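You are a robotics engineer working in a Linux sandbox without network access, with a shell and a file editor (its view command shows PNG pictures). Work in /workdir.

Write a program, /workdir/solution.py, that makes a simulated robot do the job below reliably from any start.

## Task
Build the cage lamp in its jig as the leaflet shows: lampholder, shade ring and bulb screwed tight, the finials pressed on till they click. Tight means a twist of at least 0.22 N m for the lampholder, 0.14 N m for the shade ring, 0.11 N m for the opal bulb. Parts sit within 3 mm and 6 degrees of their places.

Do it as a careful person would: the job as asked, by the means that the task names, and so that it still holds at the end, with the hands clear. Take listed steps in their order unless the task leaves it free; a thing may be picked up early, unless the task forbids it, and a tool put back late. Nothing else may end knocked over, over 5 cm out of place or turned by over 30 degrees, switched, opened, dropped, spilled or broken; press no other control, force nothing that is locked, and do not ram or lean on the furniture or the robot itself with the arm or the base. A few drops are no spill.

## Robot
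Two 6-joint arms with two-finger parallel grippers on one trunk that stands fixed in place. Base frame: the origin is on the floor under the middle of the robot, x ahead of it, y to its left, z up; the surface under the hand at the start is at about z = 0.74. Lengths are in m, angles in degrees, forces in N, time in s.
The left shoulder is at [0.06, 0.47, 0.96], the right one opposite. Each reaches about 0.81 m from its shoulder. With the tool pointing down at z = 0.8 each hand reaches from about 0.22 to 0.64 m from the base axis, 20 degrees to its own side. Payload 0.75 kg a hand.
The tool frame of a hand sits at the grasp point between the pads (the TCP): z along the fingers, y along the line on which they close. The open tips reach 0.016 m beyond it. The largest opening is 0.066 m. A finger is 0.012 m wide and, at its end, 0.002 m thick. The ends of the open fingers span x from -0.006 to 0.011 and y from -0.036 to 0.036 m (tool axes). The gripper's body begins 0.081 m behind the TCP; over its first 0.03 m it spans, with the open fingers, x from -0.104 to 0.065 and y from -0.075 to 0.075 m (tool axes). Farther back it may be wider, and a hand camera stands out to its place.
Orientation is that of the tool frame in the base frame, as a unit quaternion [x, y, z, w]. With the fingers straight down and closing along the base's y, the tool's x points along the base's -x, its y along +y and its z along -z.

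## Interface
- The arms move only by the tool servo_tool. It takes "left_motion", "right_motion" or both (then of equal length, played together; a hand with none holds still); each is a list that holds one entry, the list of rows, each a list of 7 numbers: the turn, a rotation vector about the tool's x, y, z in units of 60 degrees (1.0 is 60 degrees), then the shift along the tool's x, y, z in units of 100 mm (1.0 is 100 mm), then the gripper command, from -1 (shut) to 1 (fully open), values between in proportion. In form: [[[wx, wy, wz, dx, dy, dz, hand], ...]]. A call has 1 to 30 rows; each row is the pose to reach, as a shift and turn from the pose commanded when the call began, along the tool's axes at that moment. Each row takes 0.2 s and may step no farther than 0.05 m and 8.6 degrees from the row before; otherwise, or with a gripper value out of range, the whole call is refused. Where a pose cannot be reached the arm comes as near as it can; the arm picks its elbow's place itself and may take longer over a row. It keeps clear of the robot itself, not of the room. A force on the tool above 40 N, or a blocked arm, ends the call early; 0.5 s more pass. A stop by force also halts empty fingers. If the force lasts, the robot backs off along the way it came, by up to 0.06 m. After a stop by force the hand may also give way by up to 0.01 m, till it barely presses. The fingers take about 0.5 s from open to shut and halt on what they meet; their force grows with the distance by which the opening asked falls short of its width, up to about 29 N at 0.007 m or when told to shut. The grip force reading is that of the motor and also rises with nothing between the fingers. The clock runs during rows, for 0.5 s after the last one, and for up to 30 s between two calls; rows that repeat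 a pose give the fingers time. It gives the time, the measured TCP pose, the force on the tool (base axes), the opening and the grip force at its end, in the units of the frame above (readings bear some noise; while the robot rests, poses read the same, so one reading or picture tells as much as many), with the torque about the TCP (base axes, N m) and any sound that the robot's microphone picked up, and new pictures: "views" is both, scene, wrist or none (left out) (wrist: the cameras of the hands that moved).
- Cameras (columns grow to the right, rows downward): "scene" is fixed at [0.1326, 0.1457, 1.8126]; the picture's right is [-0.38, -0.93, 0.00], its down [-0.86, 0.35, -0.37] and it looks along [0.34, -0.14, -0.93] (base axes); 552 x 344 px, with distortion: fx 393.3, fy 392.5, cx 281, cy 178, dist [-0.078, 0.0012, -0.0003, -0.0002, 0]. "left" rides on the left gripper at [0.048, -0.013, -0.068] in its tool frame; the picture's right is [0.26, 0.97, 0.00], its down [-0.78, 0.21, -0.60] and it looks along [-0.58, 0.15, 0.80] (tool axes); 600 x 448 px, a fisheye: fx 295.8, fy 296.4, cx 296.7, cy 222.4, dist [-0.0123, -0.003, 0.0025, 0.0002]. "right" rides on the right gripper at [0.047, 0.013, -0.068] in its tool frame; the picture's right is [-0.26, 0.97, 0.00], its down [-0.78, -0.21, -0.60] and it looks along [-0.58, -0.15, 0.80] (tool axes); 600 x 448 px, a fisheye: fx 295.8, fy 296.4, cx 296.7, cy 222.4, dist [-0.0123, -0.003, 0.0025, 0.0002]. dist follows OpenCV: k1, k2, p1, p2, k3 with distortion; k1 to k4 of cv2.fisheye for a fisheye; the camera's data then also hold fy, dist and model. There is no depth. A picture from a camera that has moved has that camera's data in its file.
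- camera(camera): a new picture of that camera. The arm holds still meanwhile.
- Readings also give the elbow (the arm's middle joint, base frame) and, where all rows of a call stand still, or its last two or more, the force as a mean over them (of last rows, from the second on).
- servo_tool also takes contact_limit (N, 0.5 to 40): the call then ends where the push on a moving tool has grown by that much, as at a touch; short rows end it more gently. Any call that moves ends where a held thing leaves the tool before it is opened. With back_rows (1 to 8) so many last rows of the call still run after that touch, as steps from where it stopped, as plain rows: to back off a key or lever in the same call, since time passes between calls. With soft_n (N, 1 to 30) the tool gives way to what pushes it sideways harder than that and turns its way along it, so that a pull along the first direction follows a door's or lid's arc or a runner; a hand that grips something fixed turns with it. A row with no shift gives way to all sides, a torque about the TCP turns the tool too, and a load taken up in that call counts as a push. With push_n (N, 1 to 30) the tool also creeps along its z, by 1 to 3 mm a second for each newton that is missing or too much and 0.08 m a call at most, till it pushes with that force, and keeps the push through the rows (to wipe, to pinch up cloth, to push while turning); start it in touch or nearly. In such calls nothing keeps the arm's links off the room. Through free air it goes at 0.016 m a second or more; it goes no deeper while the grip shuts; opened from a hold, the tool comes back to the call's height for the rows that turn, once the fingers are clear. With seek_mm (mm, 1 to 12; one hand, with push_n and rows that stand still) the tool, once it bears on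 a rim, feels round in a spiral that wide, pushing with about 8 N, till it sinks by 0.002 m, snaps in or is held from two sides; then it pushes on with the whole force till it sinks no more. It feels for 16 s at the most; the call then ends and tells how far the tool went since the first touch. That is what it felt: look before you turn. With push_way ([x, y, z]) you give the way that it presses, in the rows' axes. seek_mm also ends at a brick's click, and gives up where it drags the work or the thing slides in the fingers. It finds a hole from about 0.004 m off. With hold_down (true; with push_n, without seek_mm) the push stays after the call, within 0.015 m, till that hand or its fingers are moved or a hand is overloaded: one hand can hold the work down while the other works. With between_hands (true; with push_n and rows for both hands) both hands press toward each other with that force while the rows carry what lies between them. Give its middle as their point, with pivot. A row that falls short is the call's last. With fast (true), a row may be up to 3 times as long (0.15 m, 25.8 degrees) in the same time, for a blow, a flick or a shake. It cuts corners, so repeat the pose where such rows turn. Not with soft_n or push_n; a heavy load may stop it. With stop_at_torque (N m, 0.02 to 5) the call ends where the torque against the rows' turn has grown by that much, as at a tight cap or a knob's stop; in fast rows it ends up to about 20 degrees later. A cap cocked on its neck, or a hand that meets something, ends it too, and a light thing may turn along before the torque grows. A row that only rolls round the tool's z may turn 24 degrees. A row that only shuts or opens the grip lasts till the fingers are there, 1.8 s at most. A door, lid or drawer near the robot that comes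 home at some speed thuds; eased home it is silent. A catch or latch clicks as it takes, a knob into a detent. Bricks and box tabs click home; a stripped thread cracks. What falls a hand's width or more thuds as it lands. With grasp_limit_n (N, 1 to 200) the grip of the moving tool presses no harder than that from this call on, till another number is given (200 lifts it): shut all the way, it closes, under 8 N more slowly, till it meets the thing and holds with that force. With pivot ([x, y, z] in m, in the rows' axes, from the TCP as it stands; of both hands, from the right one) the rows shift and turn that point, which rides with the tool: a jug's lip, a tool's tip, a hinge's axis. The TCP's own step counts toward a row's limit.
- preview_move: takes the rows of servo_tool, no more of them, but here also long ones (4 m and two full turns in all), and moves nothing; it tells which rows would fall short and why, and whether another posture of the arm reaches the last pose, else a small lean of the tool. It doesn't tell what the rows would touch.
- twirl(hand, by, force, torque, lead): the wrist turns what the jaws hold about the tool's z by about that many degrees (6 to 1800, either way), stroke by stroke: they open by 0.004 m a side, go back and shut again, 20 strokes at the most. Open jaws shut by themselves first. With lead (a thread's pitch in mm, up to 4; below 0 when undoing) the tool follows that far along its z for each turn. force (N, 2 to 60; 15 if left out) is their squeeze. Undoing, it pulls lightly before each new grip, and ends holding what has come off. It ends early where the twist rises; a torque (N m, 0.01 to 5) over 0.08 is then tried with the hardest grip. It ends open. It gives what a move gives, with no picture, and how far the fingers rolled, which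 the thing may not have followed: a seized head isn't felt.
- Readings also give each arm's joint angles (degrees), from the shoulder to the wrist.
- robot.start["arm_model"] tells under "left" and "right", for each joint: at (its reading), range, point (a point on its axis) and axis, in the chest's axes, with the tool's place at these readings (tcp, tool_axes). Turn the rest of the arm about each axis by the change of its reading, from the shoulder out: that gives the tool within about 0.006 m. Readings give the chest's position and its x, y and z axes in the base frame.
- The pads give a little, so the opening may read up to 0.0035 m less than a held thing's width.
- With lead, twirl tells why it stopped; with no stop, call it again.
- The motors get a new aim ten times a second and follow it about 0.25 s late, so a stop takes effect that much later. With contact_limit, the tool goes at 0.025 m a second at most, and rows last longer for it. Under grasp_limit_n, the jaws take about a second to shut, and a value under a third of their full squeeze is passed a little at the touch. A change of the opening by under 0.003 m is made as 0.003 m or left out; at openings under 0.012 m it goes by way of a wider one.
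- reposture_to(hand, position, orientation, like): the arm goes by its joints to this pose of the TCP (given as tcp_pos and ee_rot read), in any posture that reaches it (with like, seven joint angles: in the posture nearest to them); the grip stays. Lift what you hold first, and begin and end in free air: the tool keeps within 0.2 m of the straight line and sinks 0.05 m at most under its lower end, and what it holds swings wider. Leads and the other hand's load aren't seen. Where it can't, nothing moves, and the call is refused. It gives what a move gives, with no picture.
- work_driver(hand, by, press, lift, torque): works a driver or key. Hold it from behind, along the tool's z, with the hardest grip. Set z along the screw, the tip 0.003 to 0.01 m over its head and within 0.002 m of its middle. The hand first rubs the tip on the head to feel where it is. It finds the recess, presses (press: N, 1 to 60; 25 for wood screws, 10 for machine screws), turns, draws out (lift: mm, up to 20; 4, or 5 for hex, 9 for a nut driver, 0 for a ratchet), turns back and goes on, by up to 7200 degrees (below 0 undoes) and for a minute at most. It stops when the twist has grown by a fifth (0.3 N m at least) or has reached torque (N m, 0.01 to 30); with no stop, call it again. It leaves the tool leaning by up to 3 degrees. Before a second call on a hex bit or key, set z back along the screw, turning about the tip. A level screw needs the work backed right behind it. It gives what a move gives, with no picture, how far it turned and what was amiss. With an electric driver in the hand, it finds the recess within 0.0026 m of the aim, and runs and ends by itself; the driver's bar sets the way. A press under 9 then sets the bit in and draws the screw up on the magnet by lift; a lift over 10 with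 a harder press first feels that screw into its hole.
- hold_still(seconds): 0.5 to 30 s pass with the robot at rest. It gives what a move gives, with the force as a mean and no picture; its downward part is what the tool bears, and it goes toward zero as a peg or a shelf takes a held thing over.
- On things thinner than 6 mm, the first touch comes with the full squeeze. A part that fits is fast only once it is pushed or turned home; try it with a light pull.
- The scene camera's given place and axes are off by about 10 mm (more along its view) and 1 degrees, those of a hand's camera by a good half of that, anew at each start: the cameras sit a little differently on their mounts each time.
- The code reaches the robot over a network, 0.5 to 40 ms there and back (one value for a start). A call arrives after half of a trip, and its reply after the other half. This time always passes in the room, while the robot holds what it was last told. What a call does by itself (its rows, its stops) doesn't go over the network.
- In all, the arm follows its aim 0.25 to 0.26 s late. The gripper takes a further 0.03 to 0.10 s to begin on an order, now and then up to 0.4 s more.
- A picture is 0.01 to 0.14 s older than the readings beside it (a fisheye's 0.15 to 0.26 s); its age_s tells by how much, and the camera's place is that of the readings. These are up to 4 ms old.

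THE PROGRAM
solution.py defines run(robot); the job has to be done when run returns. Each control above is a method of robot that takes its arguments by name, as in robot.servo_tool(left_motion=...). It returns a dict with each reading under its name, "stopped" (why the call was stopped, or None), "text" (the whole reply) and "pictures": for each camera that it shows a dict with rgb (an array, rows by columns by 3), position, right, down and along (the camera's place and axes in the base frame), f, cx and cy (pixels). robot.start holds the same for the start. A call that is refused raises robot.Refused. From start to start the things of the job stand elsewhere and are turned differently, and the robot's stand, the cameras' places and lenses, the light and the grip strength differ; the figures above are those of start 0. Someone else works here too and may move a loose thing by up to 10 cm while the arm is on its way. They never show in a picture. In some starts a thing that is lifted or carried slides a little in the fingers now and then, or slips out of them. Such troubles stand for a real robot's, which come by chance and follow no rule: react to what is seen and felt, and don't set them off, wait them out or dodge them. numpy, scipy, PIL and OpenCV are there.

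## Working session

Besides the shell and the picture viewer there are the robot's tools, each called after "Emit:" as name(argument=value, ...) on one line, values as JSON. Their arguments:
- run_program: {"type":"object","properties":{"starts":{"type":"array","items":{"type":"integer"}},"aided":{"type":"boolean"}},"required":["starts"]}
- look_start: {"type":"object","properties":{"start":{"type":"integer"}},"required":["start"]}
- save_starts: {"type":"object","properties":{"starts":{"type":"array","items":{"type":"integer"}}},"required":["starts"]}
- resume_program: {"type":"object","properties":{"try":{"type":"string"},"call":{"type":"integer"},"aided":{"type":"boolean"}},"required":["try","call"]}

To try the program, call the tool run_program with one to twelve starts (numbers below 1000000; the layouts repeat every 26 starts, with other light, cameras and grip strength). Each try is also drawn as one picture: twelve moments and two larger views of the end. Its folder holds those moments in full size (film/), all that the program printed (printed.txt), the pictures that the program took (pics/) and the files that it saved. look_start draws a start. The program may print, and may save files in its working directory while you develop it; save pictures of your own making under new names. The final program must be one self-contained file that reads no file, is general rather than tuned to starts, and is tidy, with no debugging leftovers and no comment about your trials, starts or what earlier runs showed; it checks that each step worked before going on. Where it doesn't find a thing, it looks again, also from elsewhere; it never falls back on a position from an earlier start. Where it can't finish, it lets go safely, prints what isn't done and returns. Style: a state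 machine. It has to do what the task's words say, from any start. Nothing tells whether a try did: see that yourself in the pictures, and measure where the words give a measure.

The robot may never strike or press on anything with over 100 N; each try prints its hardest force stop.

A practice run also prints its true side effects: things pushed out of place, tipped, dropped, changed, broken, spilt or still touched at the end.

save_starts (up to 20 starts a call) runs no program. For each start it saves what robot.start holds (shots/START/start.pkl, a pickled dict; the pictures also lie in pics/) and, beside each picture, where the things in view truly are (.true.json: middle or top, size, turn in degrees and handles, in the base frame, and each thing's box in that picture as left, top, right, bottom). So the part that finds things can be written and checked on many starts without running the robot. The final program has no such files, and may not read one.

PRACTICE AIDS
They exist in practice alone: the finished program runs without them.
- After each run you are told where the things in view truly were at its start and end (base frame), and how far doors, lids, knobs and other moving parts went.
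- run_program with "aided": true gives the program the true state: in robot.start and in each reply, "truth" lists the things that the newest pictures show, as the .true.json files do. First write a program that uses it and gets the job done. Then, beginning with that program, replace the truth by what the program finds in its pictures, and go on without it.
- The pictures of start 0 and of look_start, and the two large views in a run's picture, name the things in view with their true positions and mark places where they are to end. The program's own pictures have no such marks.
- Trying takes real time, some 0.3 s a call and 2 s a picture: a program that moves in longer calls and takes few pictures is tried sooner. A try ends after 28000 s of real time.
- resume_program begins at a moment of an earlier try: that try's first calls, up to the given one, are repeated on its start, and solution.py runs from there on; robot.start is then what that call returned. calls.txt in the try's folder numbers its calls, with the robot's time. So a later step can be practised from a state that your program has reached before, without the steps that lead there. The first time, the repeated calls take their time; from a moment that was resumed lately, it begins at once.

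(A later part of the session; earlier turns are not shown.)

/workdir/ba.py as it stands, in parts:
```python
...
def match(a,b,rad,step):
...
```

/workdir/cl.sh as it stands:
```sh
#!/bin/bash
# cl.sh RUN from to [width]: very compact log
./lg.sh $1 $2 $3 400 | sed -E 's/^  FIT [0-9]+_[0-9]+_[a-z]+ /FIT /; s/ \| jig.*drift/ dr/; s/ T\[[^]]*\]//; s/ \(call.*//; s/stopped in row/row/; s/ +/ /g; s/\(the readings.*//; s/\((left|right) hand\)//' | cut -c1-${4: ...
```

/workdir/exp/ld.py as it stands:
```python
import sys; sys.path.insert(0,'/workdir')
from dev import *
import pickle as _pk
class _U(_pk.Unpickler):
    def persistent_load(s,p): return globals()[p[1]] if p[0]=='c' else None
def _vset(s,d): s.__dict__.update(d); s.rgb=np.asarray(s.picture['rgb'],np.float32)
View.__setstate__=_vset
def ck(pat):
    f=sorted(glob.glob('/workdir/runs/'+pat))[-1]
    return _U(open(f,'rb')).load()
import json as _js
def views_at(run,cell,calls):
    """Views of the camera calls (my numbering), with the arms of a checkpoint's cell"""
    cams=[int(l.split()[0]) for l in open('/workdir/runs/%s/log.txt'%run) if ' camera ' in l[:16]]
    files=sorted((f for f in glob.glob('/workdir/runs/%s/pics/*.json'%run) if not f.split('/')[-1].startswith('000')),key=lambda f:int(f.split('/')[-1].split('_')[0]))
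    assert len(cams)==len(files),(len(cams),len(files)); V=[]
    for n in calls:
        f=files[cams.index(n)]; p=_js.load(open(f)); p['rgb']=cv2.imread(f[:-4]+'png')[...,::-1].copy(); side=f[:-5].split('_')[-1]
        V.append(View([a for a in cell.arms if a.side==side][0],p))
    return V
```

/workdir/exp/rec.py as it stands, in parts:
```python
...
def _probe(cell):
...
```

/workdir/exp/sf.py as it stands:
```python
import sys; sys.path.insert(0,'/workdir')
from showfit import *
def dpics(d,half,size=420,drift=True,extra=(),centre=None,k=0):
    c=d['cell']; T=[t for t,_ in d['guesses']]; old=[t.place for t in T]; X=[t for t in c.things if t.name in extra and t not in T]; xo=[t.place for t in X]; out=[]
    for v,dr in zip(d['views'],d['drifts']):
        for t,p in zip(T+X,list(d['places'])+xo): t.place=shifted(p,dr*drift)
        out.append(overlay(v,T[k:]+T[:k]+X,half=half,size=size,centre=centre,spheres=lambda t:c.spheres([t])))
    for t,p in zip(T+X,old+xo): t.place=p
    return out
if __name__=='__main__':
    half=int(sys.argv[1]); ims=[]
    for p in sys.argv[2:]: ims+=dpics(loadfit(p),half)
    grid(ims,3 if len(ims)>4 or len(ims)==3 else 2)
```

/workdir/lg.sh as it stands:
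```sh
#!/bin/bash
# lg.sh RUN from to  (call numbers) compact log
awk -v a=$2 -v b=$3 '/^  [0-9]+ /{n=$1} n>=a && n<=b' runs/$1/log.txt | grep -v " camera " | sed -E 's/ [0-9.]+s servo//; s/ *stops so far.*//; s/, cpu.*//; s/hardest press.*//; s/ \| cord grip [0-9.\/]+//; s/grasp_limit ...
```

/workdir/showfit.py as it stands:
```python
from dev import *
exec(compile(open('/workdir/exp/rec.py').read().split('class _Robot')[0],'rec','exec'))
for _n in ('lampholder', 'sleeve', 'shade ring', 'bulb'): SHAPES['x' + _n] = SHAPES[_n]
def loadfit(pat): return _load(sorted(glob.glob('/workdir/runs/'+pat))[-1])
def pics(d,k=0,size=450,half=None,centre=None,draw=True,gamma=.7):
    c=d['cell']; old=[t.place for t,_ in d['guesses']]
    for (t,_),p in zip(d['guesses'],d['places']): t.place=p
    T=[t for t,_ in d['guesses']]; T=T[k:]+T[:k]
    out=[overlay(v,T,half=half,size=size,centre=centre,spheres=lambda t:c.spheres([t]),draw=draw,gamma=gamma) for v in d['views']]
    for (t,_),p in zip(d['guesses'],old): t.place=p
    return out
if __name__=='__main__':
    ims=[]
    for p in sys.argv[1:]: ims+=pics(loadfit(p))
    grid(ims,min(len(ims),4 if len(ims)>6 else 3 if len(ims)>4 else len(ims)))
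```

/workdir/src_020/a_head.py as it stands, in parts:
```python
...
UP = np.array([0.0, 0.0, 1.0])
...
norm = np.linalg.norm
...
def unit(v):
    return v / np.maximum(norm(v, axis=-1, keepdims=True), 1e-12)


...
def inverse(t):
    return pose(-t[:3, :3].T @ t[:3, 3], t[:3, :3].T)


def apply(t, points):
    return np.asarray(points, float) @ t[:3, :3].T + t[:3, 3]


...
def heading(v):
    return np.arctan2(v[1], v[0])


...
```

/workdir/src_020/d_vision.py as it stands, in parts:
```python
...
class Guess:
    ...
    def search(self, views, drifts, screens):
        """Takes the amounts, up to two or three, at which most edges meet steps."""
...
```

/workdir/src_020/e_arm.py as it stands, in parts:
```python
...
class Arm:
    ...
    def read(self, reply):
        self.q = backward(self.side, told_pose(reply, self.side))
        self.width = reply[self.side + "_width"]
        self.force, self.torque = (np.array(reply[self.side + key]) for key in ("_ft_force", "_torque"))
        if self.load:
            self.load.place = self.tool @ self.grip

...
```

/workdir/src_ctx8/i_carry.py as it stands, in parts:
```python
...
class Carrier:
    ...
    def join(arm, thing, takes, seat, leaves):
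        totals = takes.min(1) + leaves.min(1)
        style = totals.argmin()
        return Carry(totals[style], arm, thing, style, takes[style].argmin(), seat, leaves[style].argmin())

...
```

```bash
cd /workdir && ./cl.sh 020_start49 110 165 170; echo; ./cl.sh 020_start49 243 275 170
```

```text
 110 r7 hold[-2.8 -0.6 -58.6][-0.1 -0.9 0.1] w46.7 F[2 1 0] VERIFY hub FIT 2 hub 0.87/467 d[0.0 -0.1 0.0][0.0 0.2 0.1] dr [0.1 0.9 0.6 -0.3 0.8 0.6] CHOOSE hub
PLAN lampholder right cost 2.1 lean 18>72
FETCH lampholder 113 r15 hold[-3.2 -0.1 -54.1][0.3 -0.6 0.1] w55.8 F[0 1 -2] FIT 1 lampholder 0.85/136 d[1.2 2.0 0.0][0.0 0.0 0.2] drift [0.3 0.5 0.3] GRASP lampholder 115 r11 hold[-0.4 0.7 -1.2][-0.0 -0.2 -0.2] w55.8 F[-4 -1 -2] 116 r1 hold[-0.9 0.5 -1.3][0.1 -0.3 -0.1] w36.0 F[3 2 0] 117 r7 seat[121.1 -234.5 -17.7][-28.3 -95.0 74.0] w37.6 F[-5 -1 -2] BRING lampholder 118 r18 seat[78.5 -107.0 65.5][-10.7 -43.0 3.4] w37.6 F[-10 -2 -1] 119 r17 seat[0.3 -0.9 21.9][-0.6 -0.3 0.2] w37.4 F[-2 -1 -2]
ALIGN lampholder FIT 2 lampholder 0.37/194 d[1.1 -0.4 -3.7][-1.0 -3.1 0.0] dr [0.1 2.3 1.8 0.7 1.0 0.6] FIT 2 lampholder 0.44/219 d[-1.0 -4.6 -0.7][-1.6 0.3 -0.1] dr [0.0 2.3 1.3 0.5 1.0 0.8]
SETBACK the lampholder is not seen in the hand
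RECOVER lampholder REPLAN lampholder BRING lampholder 122 r10 seat[0.1 0.1 25.2][-0.3 -0.6 0.1] w37.4 F[-0 -1 -2]
ALIGN lampholder 124 l9 w65.9 F[-4 11 -2] FIT 2 lampholder 0.34/189 d[3.2 -1.9 2.0][-1.9 -1.0 -0.0] dr [0.3 2.6 1.4 -0.1 0.8 1.4] FIT 2 lampholder 0.44/136 d[-1.5 -0.5 -2.4][2.4 1.4 0.0] dr [0.3 2.7 1.8 -0.1 0.7 1.4]
SETBACK the lampholder has slid in the fingers
RECOVER lampholder REPLAN lampholder BRING lampholder 126 r16 seat[-0.6 -0.7 21.9][-0.4 0.0 0.1] w37.4 F[-5 -2 -3]
ALIGN lampholder 128 l19 w65.9 F[2 -6 -0] FIT 2 lampholder 0.32/160 d[8.3 0.4 -2.5][-0.9 -5.8 0.1] dr [-1.0 1.1 1.6 0.3 1.1 0.8] FIT 2 lampholder 0.37/248 d[3.8 -1.0 1.0][-0.2 -1.7 0.6] dr [-1.0 1.2 2.1 0.2 1.1 0.8]
SETBACK the lampholder is not seen in the hand
RECOVER lampholder REPLAN lampholder 130 r27 seat[-168.4 -100.1 -72.2][-0.7 -0.4 -0.3] w36.2 F[-1 0 -3] 131 r6 seat[-167.5 -100.0 -90.6][-0.7 -0.6 -0.5] w36.3 F[-3 -1 -2] 132 r1 hold[0.3 0.2 -0.0][-0.0 0.0 -0.3] w55.4 F[0 0 -3] 133 r8 hold[2.1 3.0 -52.8][-0.2 -0.5 -1.1] w55.4 F[1 1 0] SEARCH lampholder 134 r18 w65.9 F[7 3 -4] 135 r17 w65.9 F[1 0 -2] 137 r25 w65.9 F[2 3 0] 139 r13 w65.9 F[-1 -1 -1] TIDY CHOOSE
PLAN lampholder right cost 6.6 lean 6>83
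FETCH lampholder 141 r18 hold[-41.1 41.0 -132.3][5.2 5.0 74.4] w56.0 F[-4 -6 1] 142 r18 hold[0.2 -1.0 -51.2][0.2 -0.1 0.4] w56.0 F[-1 0 -1] FIT 1 lampholder 0.87/127 d[-1.0 -0.3 0.0][-0.0 0.0 0.5] drift [-0.2 -0.0 -0.6] GRASP lampholder 144 r9 hold[-0.6 1.3 -1.0][-0.1 -0.0 0.1] w56.0 F[-2 -2 -1] 145 r1 hold[0.0 1.0 -1.0][0.0 0.2 -0.0] w36.6 F[-3 -3 0] 146 r8 seat[-164.2 -14.0 -44.3][39.0 82.8 -32.9] w36.6 F[-0 0 -2] BRING lampholder 147 l27 w65.9 F[-0 0 -0] 148 r29 seat[-0.3 -0.6 22.1][-0.0 0.3 -0.4] w36.6 F[1 2 -3]
ALIGN lampholder 150 l22 w65.9 F[-3 4 -2] FIT 2 lampholder 0.62/212 d[-3.0 -1.2 -3.3][0.3 -2.6 0.0] dr [3.6 0.1 1.6 -0.4 0.7 0.7] FIT 2 lampholder 0.77/200 d[-4.8 -0.1 -4.1][0.0 0.1 -0.0] dr [3.2 -0.1 2.4 -0.3 0.6 0.6]
SETBACK the lampholder has slid in the fingers
RECOVER lampholder REPLAN lampholder BRING lampholder 152 l22 w65.9 F[-1 1 -0] 153 r22 seat[-30.1 -43.9 41.6][8.8 117.8 -135.7] w36.6 F[1 2 -6] 154 r21 seat[-27.2 8.0 58.2][-14.0 -78.1 42.0] w36.6 F[-3 -1 1] 155 r21 seat[-0.0 -0.9 21.6][-0.1 -0.0 0.0] w36.6 F[-0 0 -3]
ALIGN lampholder 157 l16 w65.9 F[-6 8 -2] 158 l15 w65.9 F[-3 8 -2] FIT 2 lampholder 0.72/194 d[-0.5 -4.5 -3.4][0.2 0.2 -0.0] dr [0.3 2.9 1.6 -0.6 1.1 0.8] GAUGED seat[-0.4 -5.1 19.2][0.0 0.1 -0.4] doubt [-0.29 0.13] INSERT lampholder 160 r4 seat[-0.7 -0.8 20.4][-0.0 0.1 0.2] w36.6 F[3 0 -4] 161 r8 seat[-0.8 -1.2 6.0][-0.1 -0.2 0.0] w36.6 F[0 1 -3] 162 r5 seat[-0.0 -0.2 6.1][0.2 0.2 0.1] w36.6 F[-1 1 2] SCREW lampholder 163 r1 hold[2.1 0.8 4.1][0.0 -0.7 -0.6] w54.6 F[1 1 -2] 164 r8 hold[5.3 0.7 -46.3][0.1 -0.8 -1.0] w54.6 F[-2 -0 -1] 165 l16 w65.9 F[8 -5 2] 

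FIT 2 sleeve 0.56/195 d[0.2 0.6 0.2][0.3 -0.1 0.0] dr [0.3 0.7 0.7 0.4 1.9 0.1] FIT 2 sleeve 0.15/179 d[1.1 0.3 3.8][-1.1 0.1 -0.0] dr [0.3 0.6 0.5 0.5 1.8 0.3] CHOOSE sleeve
PLAN shade ring right cost 0.3 lean 12>11
FETCH shade ring 245 r22 hold[1.7 -0.3 -50.6][-0.1 0.3 0.1] w65.6 F[6 -0 -1] FIT 1 shade ring 0.80/156 d[-0.3 0.3 0.0][0.0 0.0 0.0] drift [-0.1 0.1 1.4] GRASP shade ring 247 r8 hold[0.9 0.9 0.4][-0.2 0.2 0.3] w65.6 F[2 -1 -2] 248 r1 hold[1.3 -1.2 0.4][0.2 0.2 0.1] w59.8 F[-1 0 -3]
SETBACK the fingers missed the shade ring
RECOVER shade ring 249 r1 hold[0.5 0.5 0.1][-0.1 0.1 0.1] w65.9 F[-4 1 -2] 250 r7 hold[0.6 -0.0 -52.6][0.1 0.4 -0.1] w65.9 F[3 1 -1] SEARCH shade ring 251 r7 w65.9 F[-1 0 -1] 253 r27 w65.9 F[2 1 -1] 255 r13 w65.9 F[-0 0 -1] TIDY CHOOSE
PLAN shade ring right cost 0.3 lean 12>11
FETCH shade ring 257 r25 hold[0.8 0.4 -49.8][-0.0 0.0 -0.2] w65.9 F[3 0 -3] FIT 1 shade ring 0.83/156 d[0.9 -1.0 0.0][0.0 0.0 0.0] drift [0.2 -0.3 1.3] GRASP shade ring 259 r8 hold[-0.5 0.0 0.3][0.1 0.1 -0.6] w65.9 F[8 2 -2] 260 r1 hold[-0.5 -0.1 0.3][0.1 0.1 -0.6] w59.8 F[-3 -1 -1]
SETBACK the fingers missed the shade ring
RECOVER shade ring 261 r1 hold[-0.5 0.0 0.1][0.1 0.1 -0.6] w65.9 F[-3 -0 -1] 262 r7 hold[0.4 0.7 -52.0][-0.2 0.3 -0.5] w65.9 F[8 2 -0] SEARCH shade ring 263 r7 w65.9 F[2 1 -0] 265 r20 w65.9 F[3 2 -0] 267 r14 w65.9 F[6 -2 -0] TIDY CHOOSE
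PLAN shade ring right cost 0.5 lean 12>11
FETCH shade ring 269 r19 hold[0.7 -0.5 -49.3][0.2 -0.0 -0.0] w65.9 F[3 1 -2] FIT 1 shade ring 0.87/156 d[0.9 0.2 0.0][0.0 0.0 0.0] drift [0.2 0.1 1.1] GRASP shade ring 271 r9 hold[-0.7 -0.6 -0.9][-0.1 -0.0 0.3] w65.9 F[-0 0 0] 272 r1 hold[-0.4 -0.8 -0.9][-0.1 0.1 0.4] w51.4 F[-4 -1 0] 273 r7 seat[106.6 -324.9 -74.4][0.4 0.3 -71.3] w51.4 F[1 1 -2] BRING shade ring 274 r20 seat[-0.8 0.4 31.8][-0.2 0.1 0.1] w51.4 F[6 4 1]
ALIGN shade ring 
```

```bash
cd /workdir && export OMP_NUM_THREADS=1 && cat > exp/hp.py <<'E'
from ld import *
import re
for run in sorted(glob.glob('/workdir/runs/01[789]_*')+glob.glob('/workdir/runs/020_*')):
    r=run.split('/')[-1]
    for f in sorted(glob.glob(run+'/ck/*_bring.pkl'))+sorted(glob.glob(run+'/ck/*_probe.pkl')):
        try: job,_=ck(r+'/ck/'+f.split('/')[-1])
        except Exception as e: continue
        c=job.carry
        if c.thing.name!='hoop': continue
        t=inverse(c.arm.grip); p=apply(t,[.003,0,.008])
        rad_=unit(np.r_[p[:2],0]); 
        print(r,f.split('/')[-1][:-4],'at %.1f r %.1f z %.1f'%(np.degrees(heading(p))%60,norm(p[:2])*1e3,p[2]*1e3),'lean %.0f'%np.degrees(np.arcsin(t[:3,2]@np.cross(UP,rad_))),'tilt %.1f'%np.degrees(np.arcsin(t[:3,2]@rad_)),'skew %.1f'%np.degrees(np.arcsin(t[:3,1]@np.cross(UP,rad_))),'w %.1f'%(c.arm.width*1e3))
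E
cd exp && python hp.py; grep -h "gripper_force" ../runs/020_start49/calls.txt | head -3; head -c 600 ../runs/020_start49/calls.txt
```

```text
017_start0 0298_98_bring at 29.2 r 76.3 z 2.5 lean -12 tilt 0.2 skew 0.8 w 9.8
017_start0 0303_00_probe at 30.5 r 76.4 z 1.2 lean -12 tilt -3.5 skew -1.1 w 9.8
017_start14 0338_12_bring at 29.9 r 76.3 z 3.0 lean -24 tilt 0.0 skew 0.1 w 9.6
017_start14 0343_14_probe at 30.5 r 77.7 z 2.5 lean -24 tilt -3.5 skew -1.0 w 9.6
017_start17 0284_89_bring at 41.1 r 76.3 z 2.7 lean -36 tilt -0.6 skew 1.1 w 8.6
017_start17 0288_91_probe at 39.6 r 75.2 z 1.6 lean -35 tilt -1.2 skew -0.9 w 8.6
018_start35 0603_00_bring at 29.0 r 76.3 z 3.1 lean -12 tilt 0.2 skew 1.0 w 9.8
018_start35 0607_02_probe at 29.5 r 76.6 z 4.0 lean -12 tilt -2.7 skew 0.3 w 9.8
018_start40 0581_76_bring at 29.9 r 76.3 z 2.1 lean -24 tilt 0.1 skew 0.1 w 9.7
018_start40 0586_78_probe at 30.2 r 76.2 z 1.6 lean -24 tilt -5.8 skew 0.7 w 9.7
018_start40 0591_80_probe at 30.5 r 77.2 z 2.7 lean -25 tilt -8.4 skew 0.3 w 9.7
018_start40 0599_83_probe at 31.3 r 77.3 z 1.0 lean -21 tilt -5.5 skew -0.5 w 9.4
018_start46 0564_76_bring at 31.3 r 76.3 z 3.5 lean 0 tilt 0.0 skew 1.3 w 9.6
018_start46 0588_88_bring at 29.2 r 77.8 z 4.2 lean -9 tilt 2.3 skew -3.1 w 9.2
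018_start46 0568_78_probe at 28.9 r 78.6 z 4.2 lean 0 tilt -2.8 skew -2.8 w 9.4
018_start46 0574_80_probe at 28.1 r 78.5 z 4.3 lean 0 tilt -2.3 skew -2.7 w 9.4
018_start46 0577_82_probe at 28.6 r 79.1 z 4.1 lean 0 tilt -1.8 skew -2.7 w 9.4
018_start46 0582_85_probe at 29.2 r 77.8 z 4.2 lean -9 tilt 2.3 skew -3.1 w 9.4
018_start46 0592_90_probe at 29.9 r 78.6 z 3.2 lean -9 tilt -2.4 skew -3.6 w 9.1
018_start46 0598_92_probe at 30.7 r 79.0 z 2.7 lean -9 tilt -2.7 skew -3.2 w 9.1
018_start46 0601_94_probe at 33.6 r 78.1 z 4.0 lean -9 tilt -2.6 skew -4.2 w 9.1
018_start47 1038_63_bring at 40.0 r 76.3 z 1.6 lean -36 tilt 0.0 skew -0.0 w 8.6
018_start47 1070_75_bring at 41.4 r 77.0 z 4.6 lean -27 tilt -4.0 skew 0.9 w 8.5
018_start47 1042_65_probe at 41.4 r 77.0 z 3.8 lean -34 tilt -3.1 skew 1.4 w 8.6
018_start47 1053_68_probe at 41.4 r 77.0 z 4.6 lean -27 tilt -3.8 skew 1.0 w 8.5
018_start47 1058_70_probe at 41.2 r 76.7 z 4.9 lean -28 tilt -4.8 skew 0.6 w 8.8
018_start47 1066_72_probe at 41.4 r 77.0 z 4.6 lean -27 tilt -4.0 skew 0.9 w 8.7
018_start47 1074_77_probe at 41.4 r 76.6 z 3.8 lean -23 tilt -5.1 skew 0.8 w 8.7
018_start47 1080_79_probe at 41.5 r 77.7 z 4.1 lean -23 tilt -5.5 skew 1.1 w 8.7
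019_start42 1079_65_bring at 30.0 r 76.3 z 1.9 lean 0 tilt 0.0 skew 0.0 w 9.7
019_start42 1087_67_probe at 29.5 r 77.5 z 2.8 lean 0 tilt -1.7 skew 1.5 w 9.7
019_start51 0624_89_bring at 40.4 r 76.3 z 2.9 lean -24 tilt -0.1 skew 0.4 w 8.4
019_start51 0633_91_probe at 40.6 r 78.0 z 4.2 lean -24 tilt -2.6 skew 0.9 w 8.4
019_start51 0650_95_probe at 40.0 r 77.7 z 5.1 lean -23 tilt -1.8 skew 0.0 w 8.4
019_start51 0659_98_probe at 40.5 r 76.8 z 4.0 lean -23 tilt -2.2 skew 0.4 w 8.4
019_start58 0764_73_bring at 30.8 r 76.3 z 3.3 lean 12 tilt 0.2 skew 0.8 w 9.6
019_start58 0772_75_probe at 31.2 r 77.5 z 5.1 lean 12 tilt -2.3 skew -0.5 w 9.6
020_start32 0626_08_bring at 30.8 r 76.3 z 3.6 lean 0 tilt 0.0 skew 0.8 w 9.6
020_start32 0630_10_probe at 31.2 r 77.5 z 4.1 lean 0 tilt -2.2 skew 0.5 w 9.6
020_start34 0732_01_bring at 29.7 r 76.3 z 3.6 lean -24 tilt 0.1 skew 0.3 w 9.7
020_start34 0750_08_bring at 31.8 r 76.3 z 1.8 lean -24 tilt -0.7 skew -1.8 w 9.4
020_start34 0765_15_bring at 35.4 r 76.8 z 0.5 lean -29 tilt -5.2 skew 1.1 w 9.2
020_start34 0755_10_probe at 32.8 r 76.3 z 0.9 lean -28 tilt -2.2 skew 2.2 w 9.2
020_start34 0766_17_probe at 33.5 r 76.8 z 0.7 lean -28 tilt -5.6 skew 2.5 w 9.2
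020_start34 0774_20_probe at 33.5 r 76.7 z 0.3 lean -30 tilt -5.1 skew 2.5 w 9.2
020_start49 0657_17_bring at 29.8 r 76.3 z 3.5 lean -12 tilt 0.0 skew 0.2 w 10.1
020_start49 0672_24_bring at 30.4 r 76.3 z 10.6 lean 0 tilt 0.0 skew 0.4 w 9.9
020_start49 0689_31_bring at 30.1 r 76.3 z 10.0 lean -0 tilt -0.0 skew 0.1 w 9.8
1 0.8 s reposture_to
2 1.5 s reposture_to
3 5.3 s servo_tool
4 5.3 s camera
5 8.8 s servo_tool
6 8.9 s camera
7 13.1 s servo_tool
8 13.1 s camera
9 17.2 s servo_tool
10 17.2 s camera
11 20.8 s servo_tool
12 20.8 s camera
13 26.5 s servo_tool
14 30.3 s servo_tool
15 30.3 s camera
16 36.6 s servo_tool
17 36.7 s camera
18 41.8 s servo_tool
19 41.9 s camera
20 45.6 s servo_tool
21 45.7 s camera
22 50.8 s servo_tool
23 50.9 s camera
24 56.1 s servo_tool
25 62.1 s servo_tool
26 62.1 s camera
27 66.3 s servo_tool
28 66.3 s camera
29 70.5 s servo_tool
30 70.5 s camera
31 75.3 s servo_tool
32 75.3 s ca
```

```bash
cd /workdir && export OMP_NUM_THREADS=1 && ls runs/020_start49/fit | grep -E "hoop|lampholder" | tr '\n' ' '; python exp/sf.py 110 '020_start49/fit/0121_*' '020_start49/fit/0125_*' '020_start49/fit/0129_*' 2>&1 | tail -3
```

```text
0114_15_lampholder.pkl 0121_16_lampholder.pkl 0121_17_lampholder.pkl 0125_18_lampholder.pkl 0125_19_lampholder.pkl 0129_20_lampholder.pkl 0129_21_lampholder.pkl 0143_22_lampholder.pkl 0151_23_lampholder.pkl 0151_24_lampholder.pkl 0159_25_lampholder.pkl 0654_76_hoop.pkl 0669_77_hoop.pkl 0685_78_hoop.pkl 
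```

View /workdir/v/a.png

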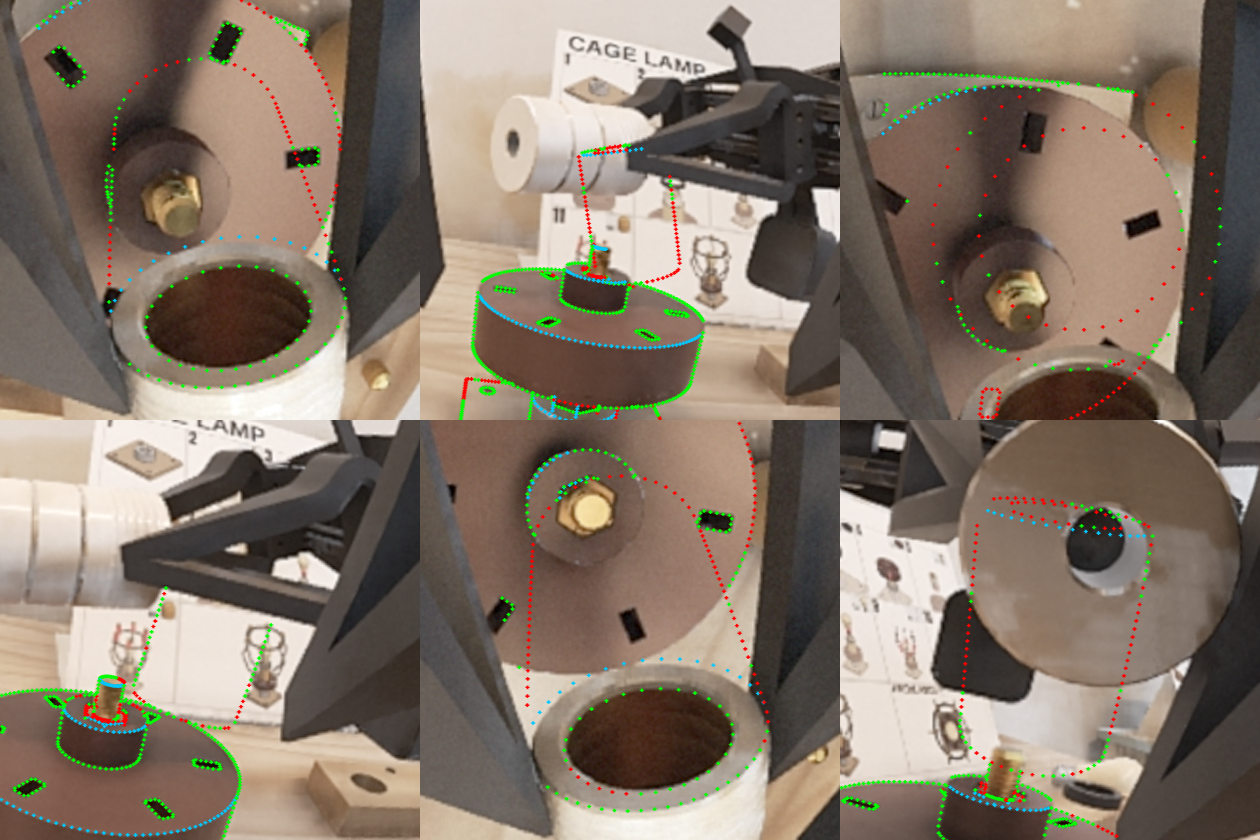

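```bash
cd /workdir && cat > exp/sl.py <<'E'
import re,glob,sys
import numpy as np
for run in sorted(sum((glob.glob('/workdir/runs/%s*'%a) for a in sys.argv[1:]),[])):
    L=open(run+'/log.txt').read().split('\n'); out=[]; st=''; fresh=False; hand=False
    for l in L:
        m=re.match(r'([A-Z_]+) ?(.*?) \(call (\d+)',l)
        if m:
            st=m.group(1)
            if st=='BRING': fresh=True
        if l.startswith('  PLAN'): hand='+' in l
        if l.startswith('  FIT') and st=='ALIGN' and fresh:
            fresh=False
            m=re.search(r'FIT \S+ \d ([a-z ]+) ([\d.]+)/\d+ d\[([^]]*)\]\[([^]]*)\]',l)
            d=np.array(m.group(3).split(),float); a=np.array(m.group(4).split(),float); s=float(m.group(2))
            out.append('%s%s%s%.0f/%.0f'%(m.group(1)[:3],'h'*hand,'?' if s<.5 else ':',d[2],np.linalg.norm(a)))
    print(run[-11:],' '.join(out))
E
python exp/sl.py 018 019 020
```

```text
018_start35 cor:-0/0 col:0/0 hub:0/1 lam:-1/0 sle:-1/0 sha:0/1 bul:-1/2 ribh:0/0 ribh:-1/1 rib:-2/1 ribh:-4/4 ribh:-4/5 ribh:-2/1 ribh:0/1 ribh:2/3 hoo:-5/3 fin:1/1 fin:-1/1 fin:1/1 fin:1/0 fin:-0/1 fin:-1/3 fin:-2/1 fin:-1/1
018_start40 cor:-1/1 col:-0/0 hub:0/0 lam:1/1 sle:1/1 sha:-0/0 bul?-2/2 rib:0/0 ribh:-0/1 rib:-0/2 ribh:0/1 rib:1/1 ribh:-1/1 hoo:-8/7 fin:1/1 fin:2/7 fin:-1/2 fin:-0/1 fin:-1/3 fin:0/1 fin:-3/1 fin:-3/2
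018_start46 cor:1/1 col:0/0 hub:1/0 lam:1/1 sle:-1/1 sha:-0/0 bul:2/4 ribh:-0/0 ribh:-4/1 rib:-1/2 ribh:-3/2 rib:-1/1 ribh:-5/4 hoo:-5/3 hoo:-6/5 fin:-2/1 fin:-4/2 fin:0/1 fin:-1/1 fin:-0/4 fin:1/1
018_start47 cor:-2/2 col:0/0 hub:1/4 lam:0/0 sle:0/1 sha:2/0 bul?-3/4 rib:-5/1 rib:-0/1 ribh:1/1 rib:-2/2 rib:-0/1 rib:-0/2 rib:-0/1 rib:-1/2 rib:1/1 ribh:-4/5 ribh:-1/2 ribh:1/1 hoo:-6/4 hoo:-1/4 fin:1/1 fin:-1/0 fin:1/0
019_start42 cor:1/2 col:0/0 hub:1/0 lam:-2/1 sle:-0/1 sha:1/0 bul:0/2 ribh:-2/1 ribh:-2/4 rib:-0/0 ribh:-1/0 rib:-1/1 ribh:0/1 hoo:-3/3 fin:-4/3 fin:-1/1 fin:-2/1 fin:-2/0 fin?-4/3 fin:9/8 fin:-3/3 fin:3/3 fin:-1/0 fin:-0/0 fin:-3/3
019_start50 cor:-1/2 col:0/0 hub:1/0 lam:-1/1 sle:0/0 sha:0/0 bulh?-0/6 bulh?1/3 bulh?1/2 bulh?-0/7 ribh?-6/2 ribh:-0/1 ribh:1/1 rib:0/0 ribh:-1/0 rib:-2/1 ribh:-5/1
019_start51 cor:1/1 col:-0/0 hub:0/0 lam:0/1 sle:-2/1 sha:-0/0 bul?-2/1 rib:-1/1 ribh:0/1 rib:-3/3 ribh:-0/1 rib:0/1 rib:-1/1 ribh:-1/1 hoo:-5/2 fin:-4/1 fin:-3/1 fin:-3/1 fin:-2/0 fin:0/0 fin:-0/0
019_start58 cor:-0/3 col:0/0 hub:-1/3 lam:-0/1 sle:-0/0 sha:-0/0 bul:-1/2 ribh:-1/1 ribh:-2/3 rib:-1/0 ribh:-2/1 ribh:-1/1 ribh:-3/2 hoo:-4/3 fin:0/1 fin:-2/0 fin?-4/6 fin?-3/7 fin:-6/4 fin:1/3
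020_start32 cor:1/1 col:-0/0 hub:-0/1 hub:-5/1 lam:-0/1 sle:-0/0 sha:-1/0 bul:-0/2 ribh:-1/0 ribh:-3/2 rib:-1/1 ribh:-4/6 ribh:-1/1 ribh?5/5 ribh:0/0 ribh:4/3 hoo:-4/2 fin:-1/0 fin:-1/0 fin:-2/0 fin:-2/1 fin:-0/2 fin:-0/1
020_start34 cor:-1/3 col:-0/0 hub:1/0 lam:0/0 sle:0/0 sha:0/1 bul:-1/3 rib:-2/1 rib:-2/3 rib:-2/2 rib:-1/0 rib:-5/5 rib:-1/1 rib:2/1 ribh:-0/1 hoo:-4/7 hoo:-2/1 fin:-1/1 fin:1/2 fin:1/0 fin:-0/1 fin:-1/1 fin:0/0
020_start49 cor:2/2 col:-0/0 hub:-0/0 lam?-4/3 lam?2/2 lam?-2/6 lam:-3/3 lam:-3/0 sle:-0/1 sha:-0/0 bulh:1/3 ribh:-1/1 ribh:-2/1 rib:-3/2 ribh:0/1 ribh:-1/1 ribh:-2/1
020_start76 cor?2/2 cor:1/1
```

```bash
cd /workdir && export OMP_NUM_THREADS=1 && cat > exp/t1.py <<'E'
from ld import *
ims=[]
for pat in ('020_start49/fit/0654_76*','020_start49/fit/0685_78*','020_start32/fit/063*hoop*','020_start34/fit/0776*hoop*'):
    d=ck(pat)
    for v in d['views'][:1 if len(ims)<2 else 2]:
        im=np.uint8(np.clip(255*(v.rgb/255)**0.55,0,255))[::-1,::-1]
        ims.append(im)
big=np.vstack([np.hstack(ims[:2]),np.hstack(ims[2:4])])
cv2.imwrite('/workdir/v/a.png',big[...,::-1])
E
cd exp && python t1.py
```

```text
(no output)
```

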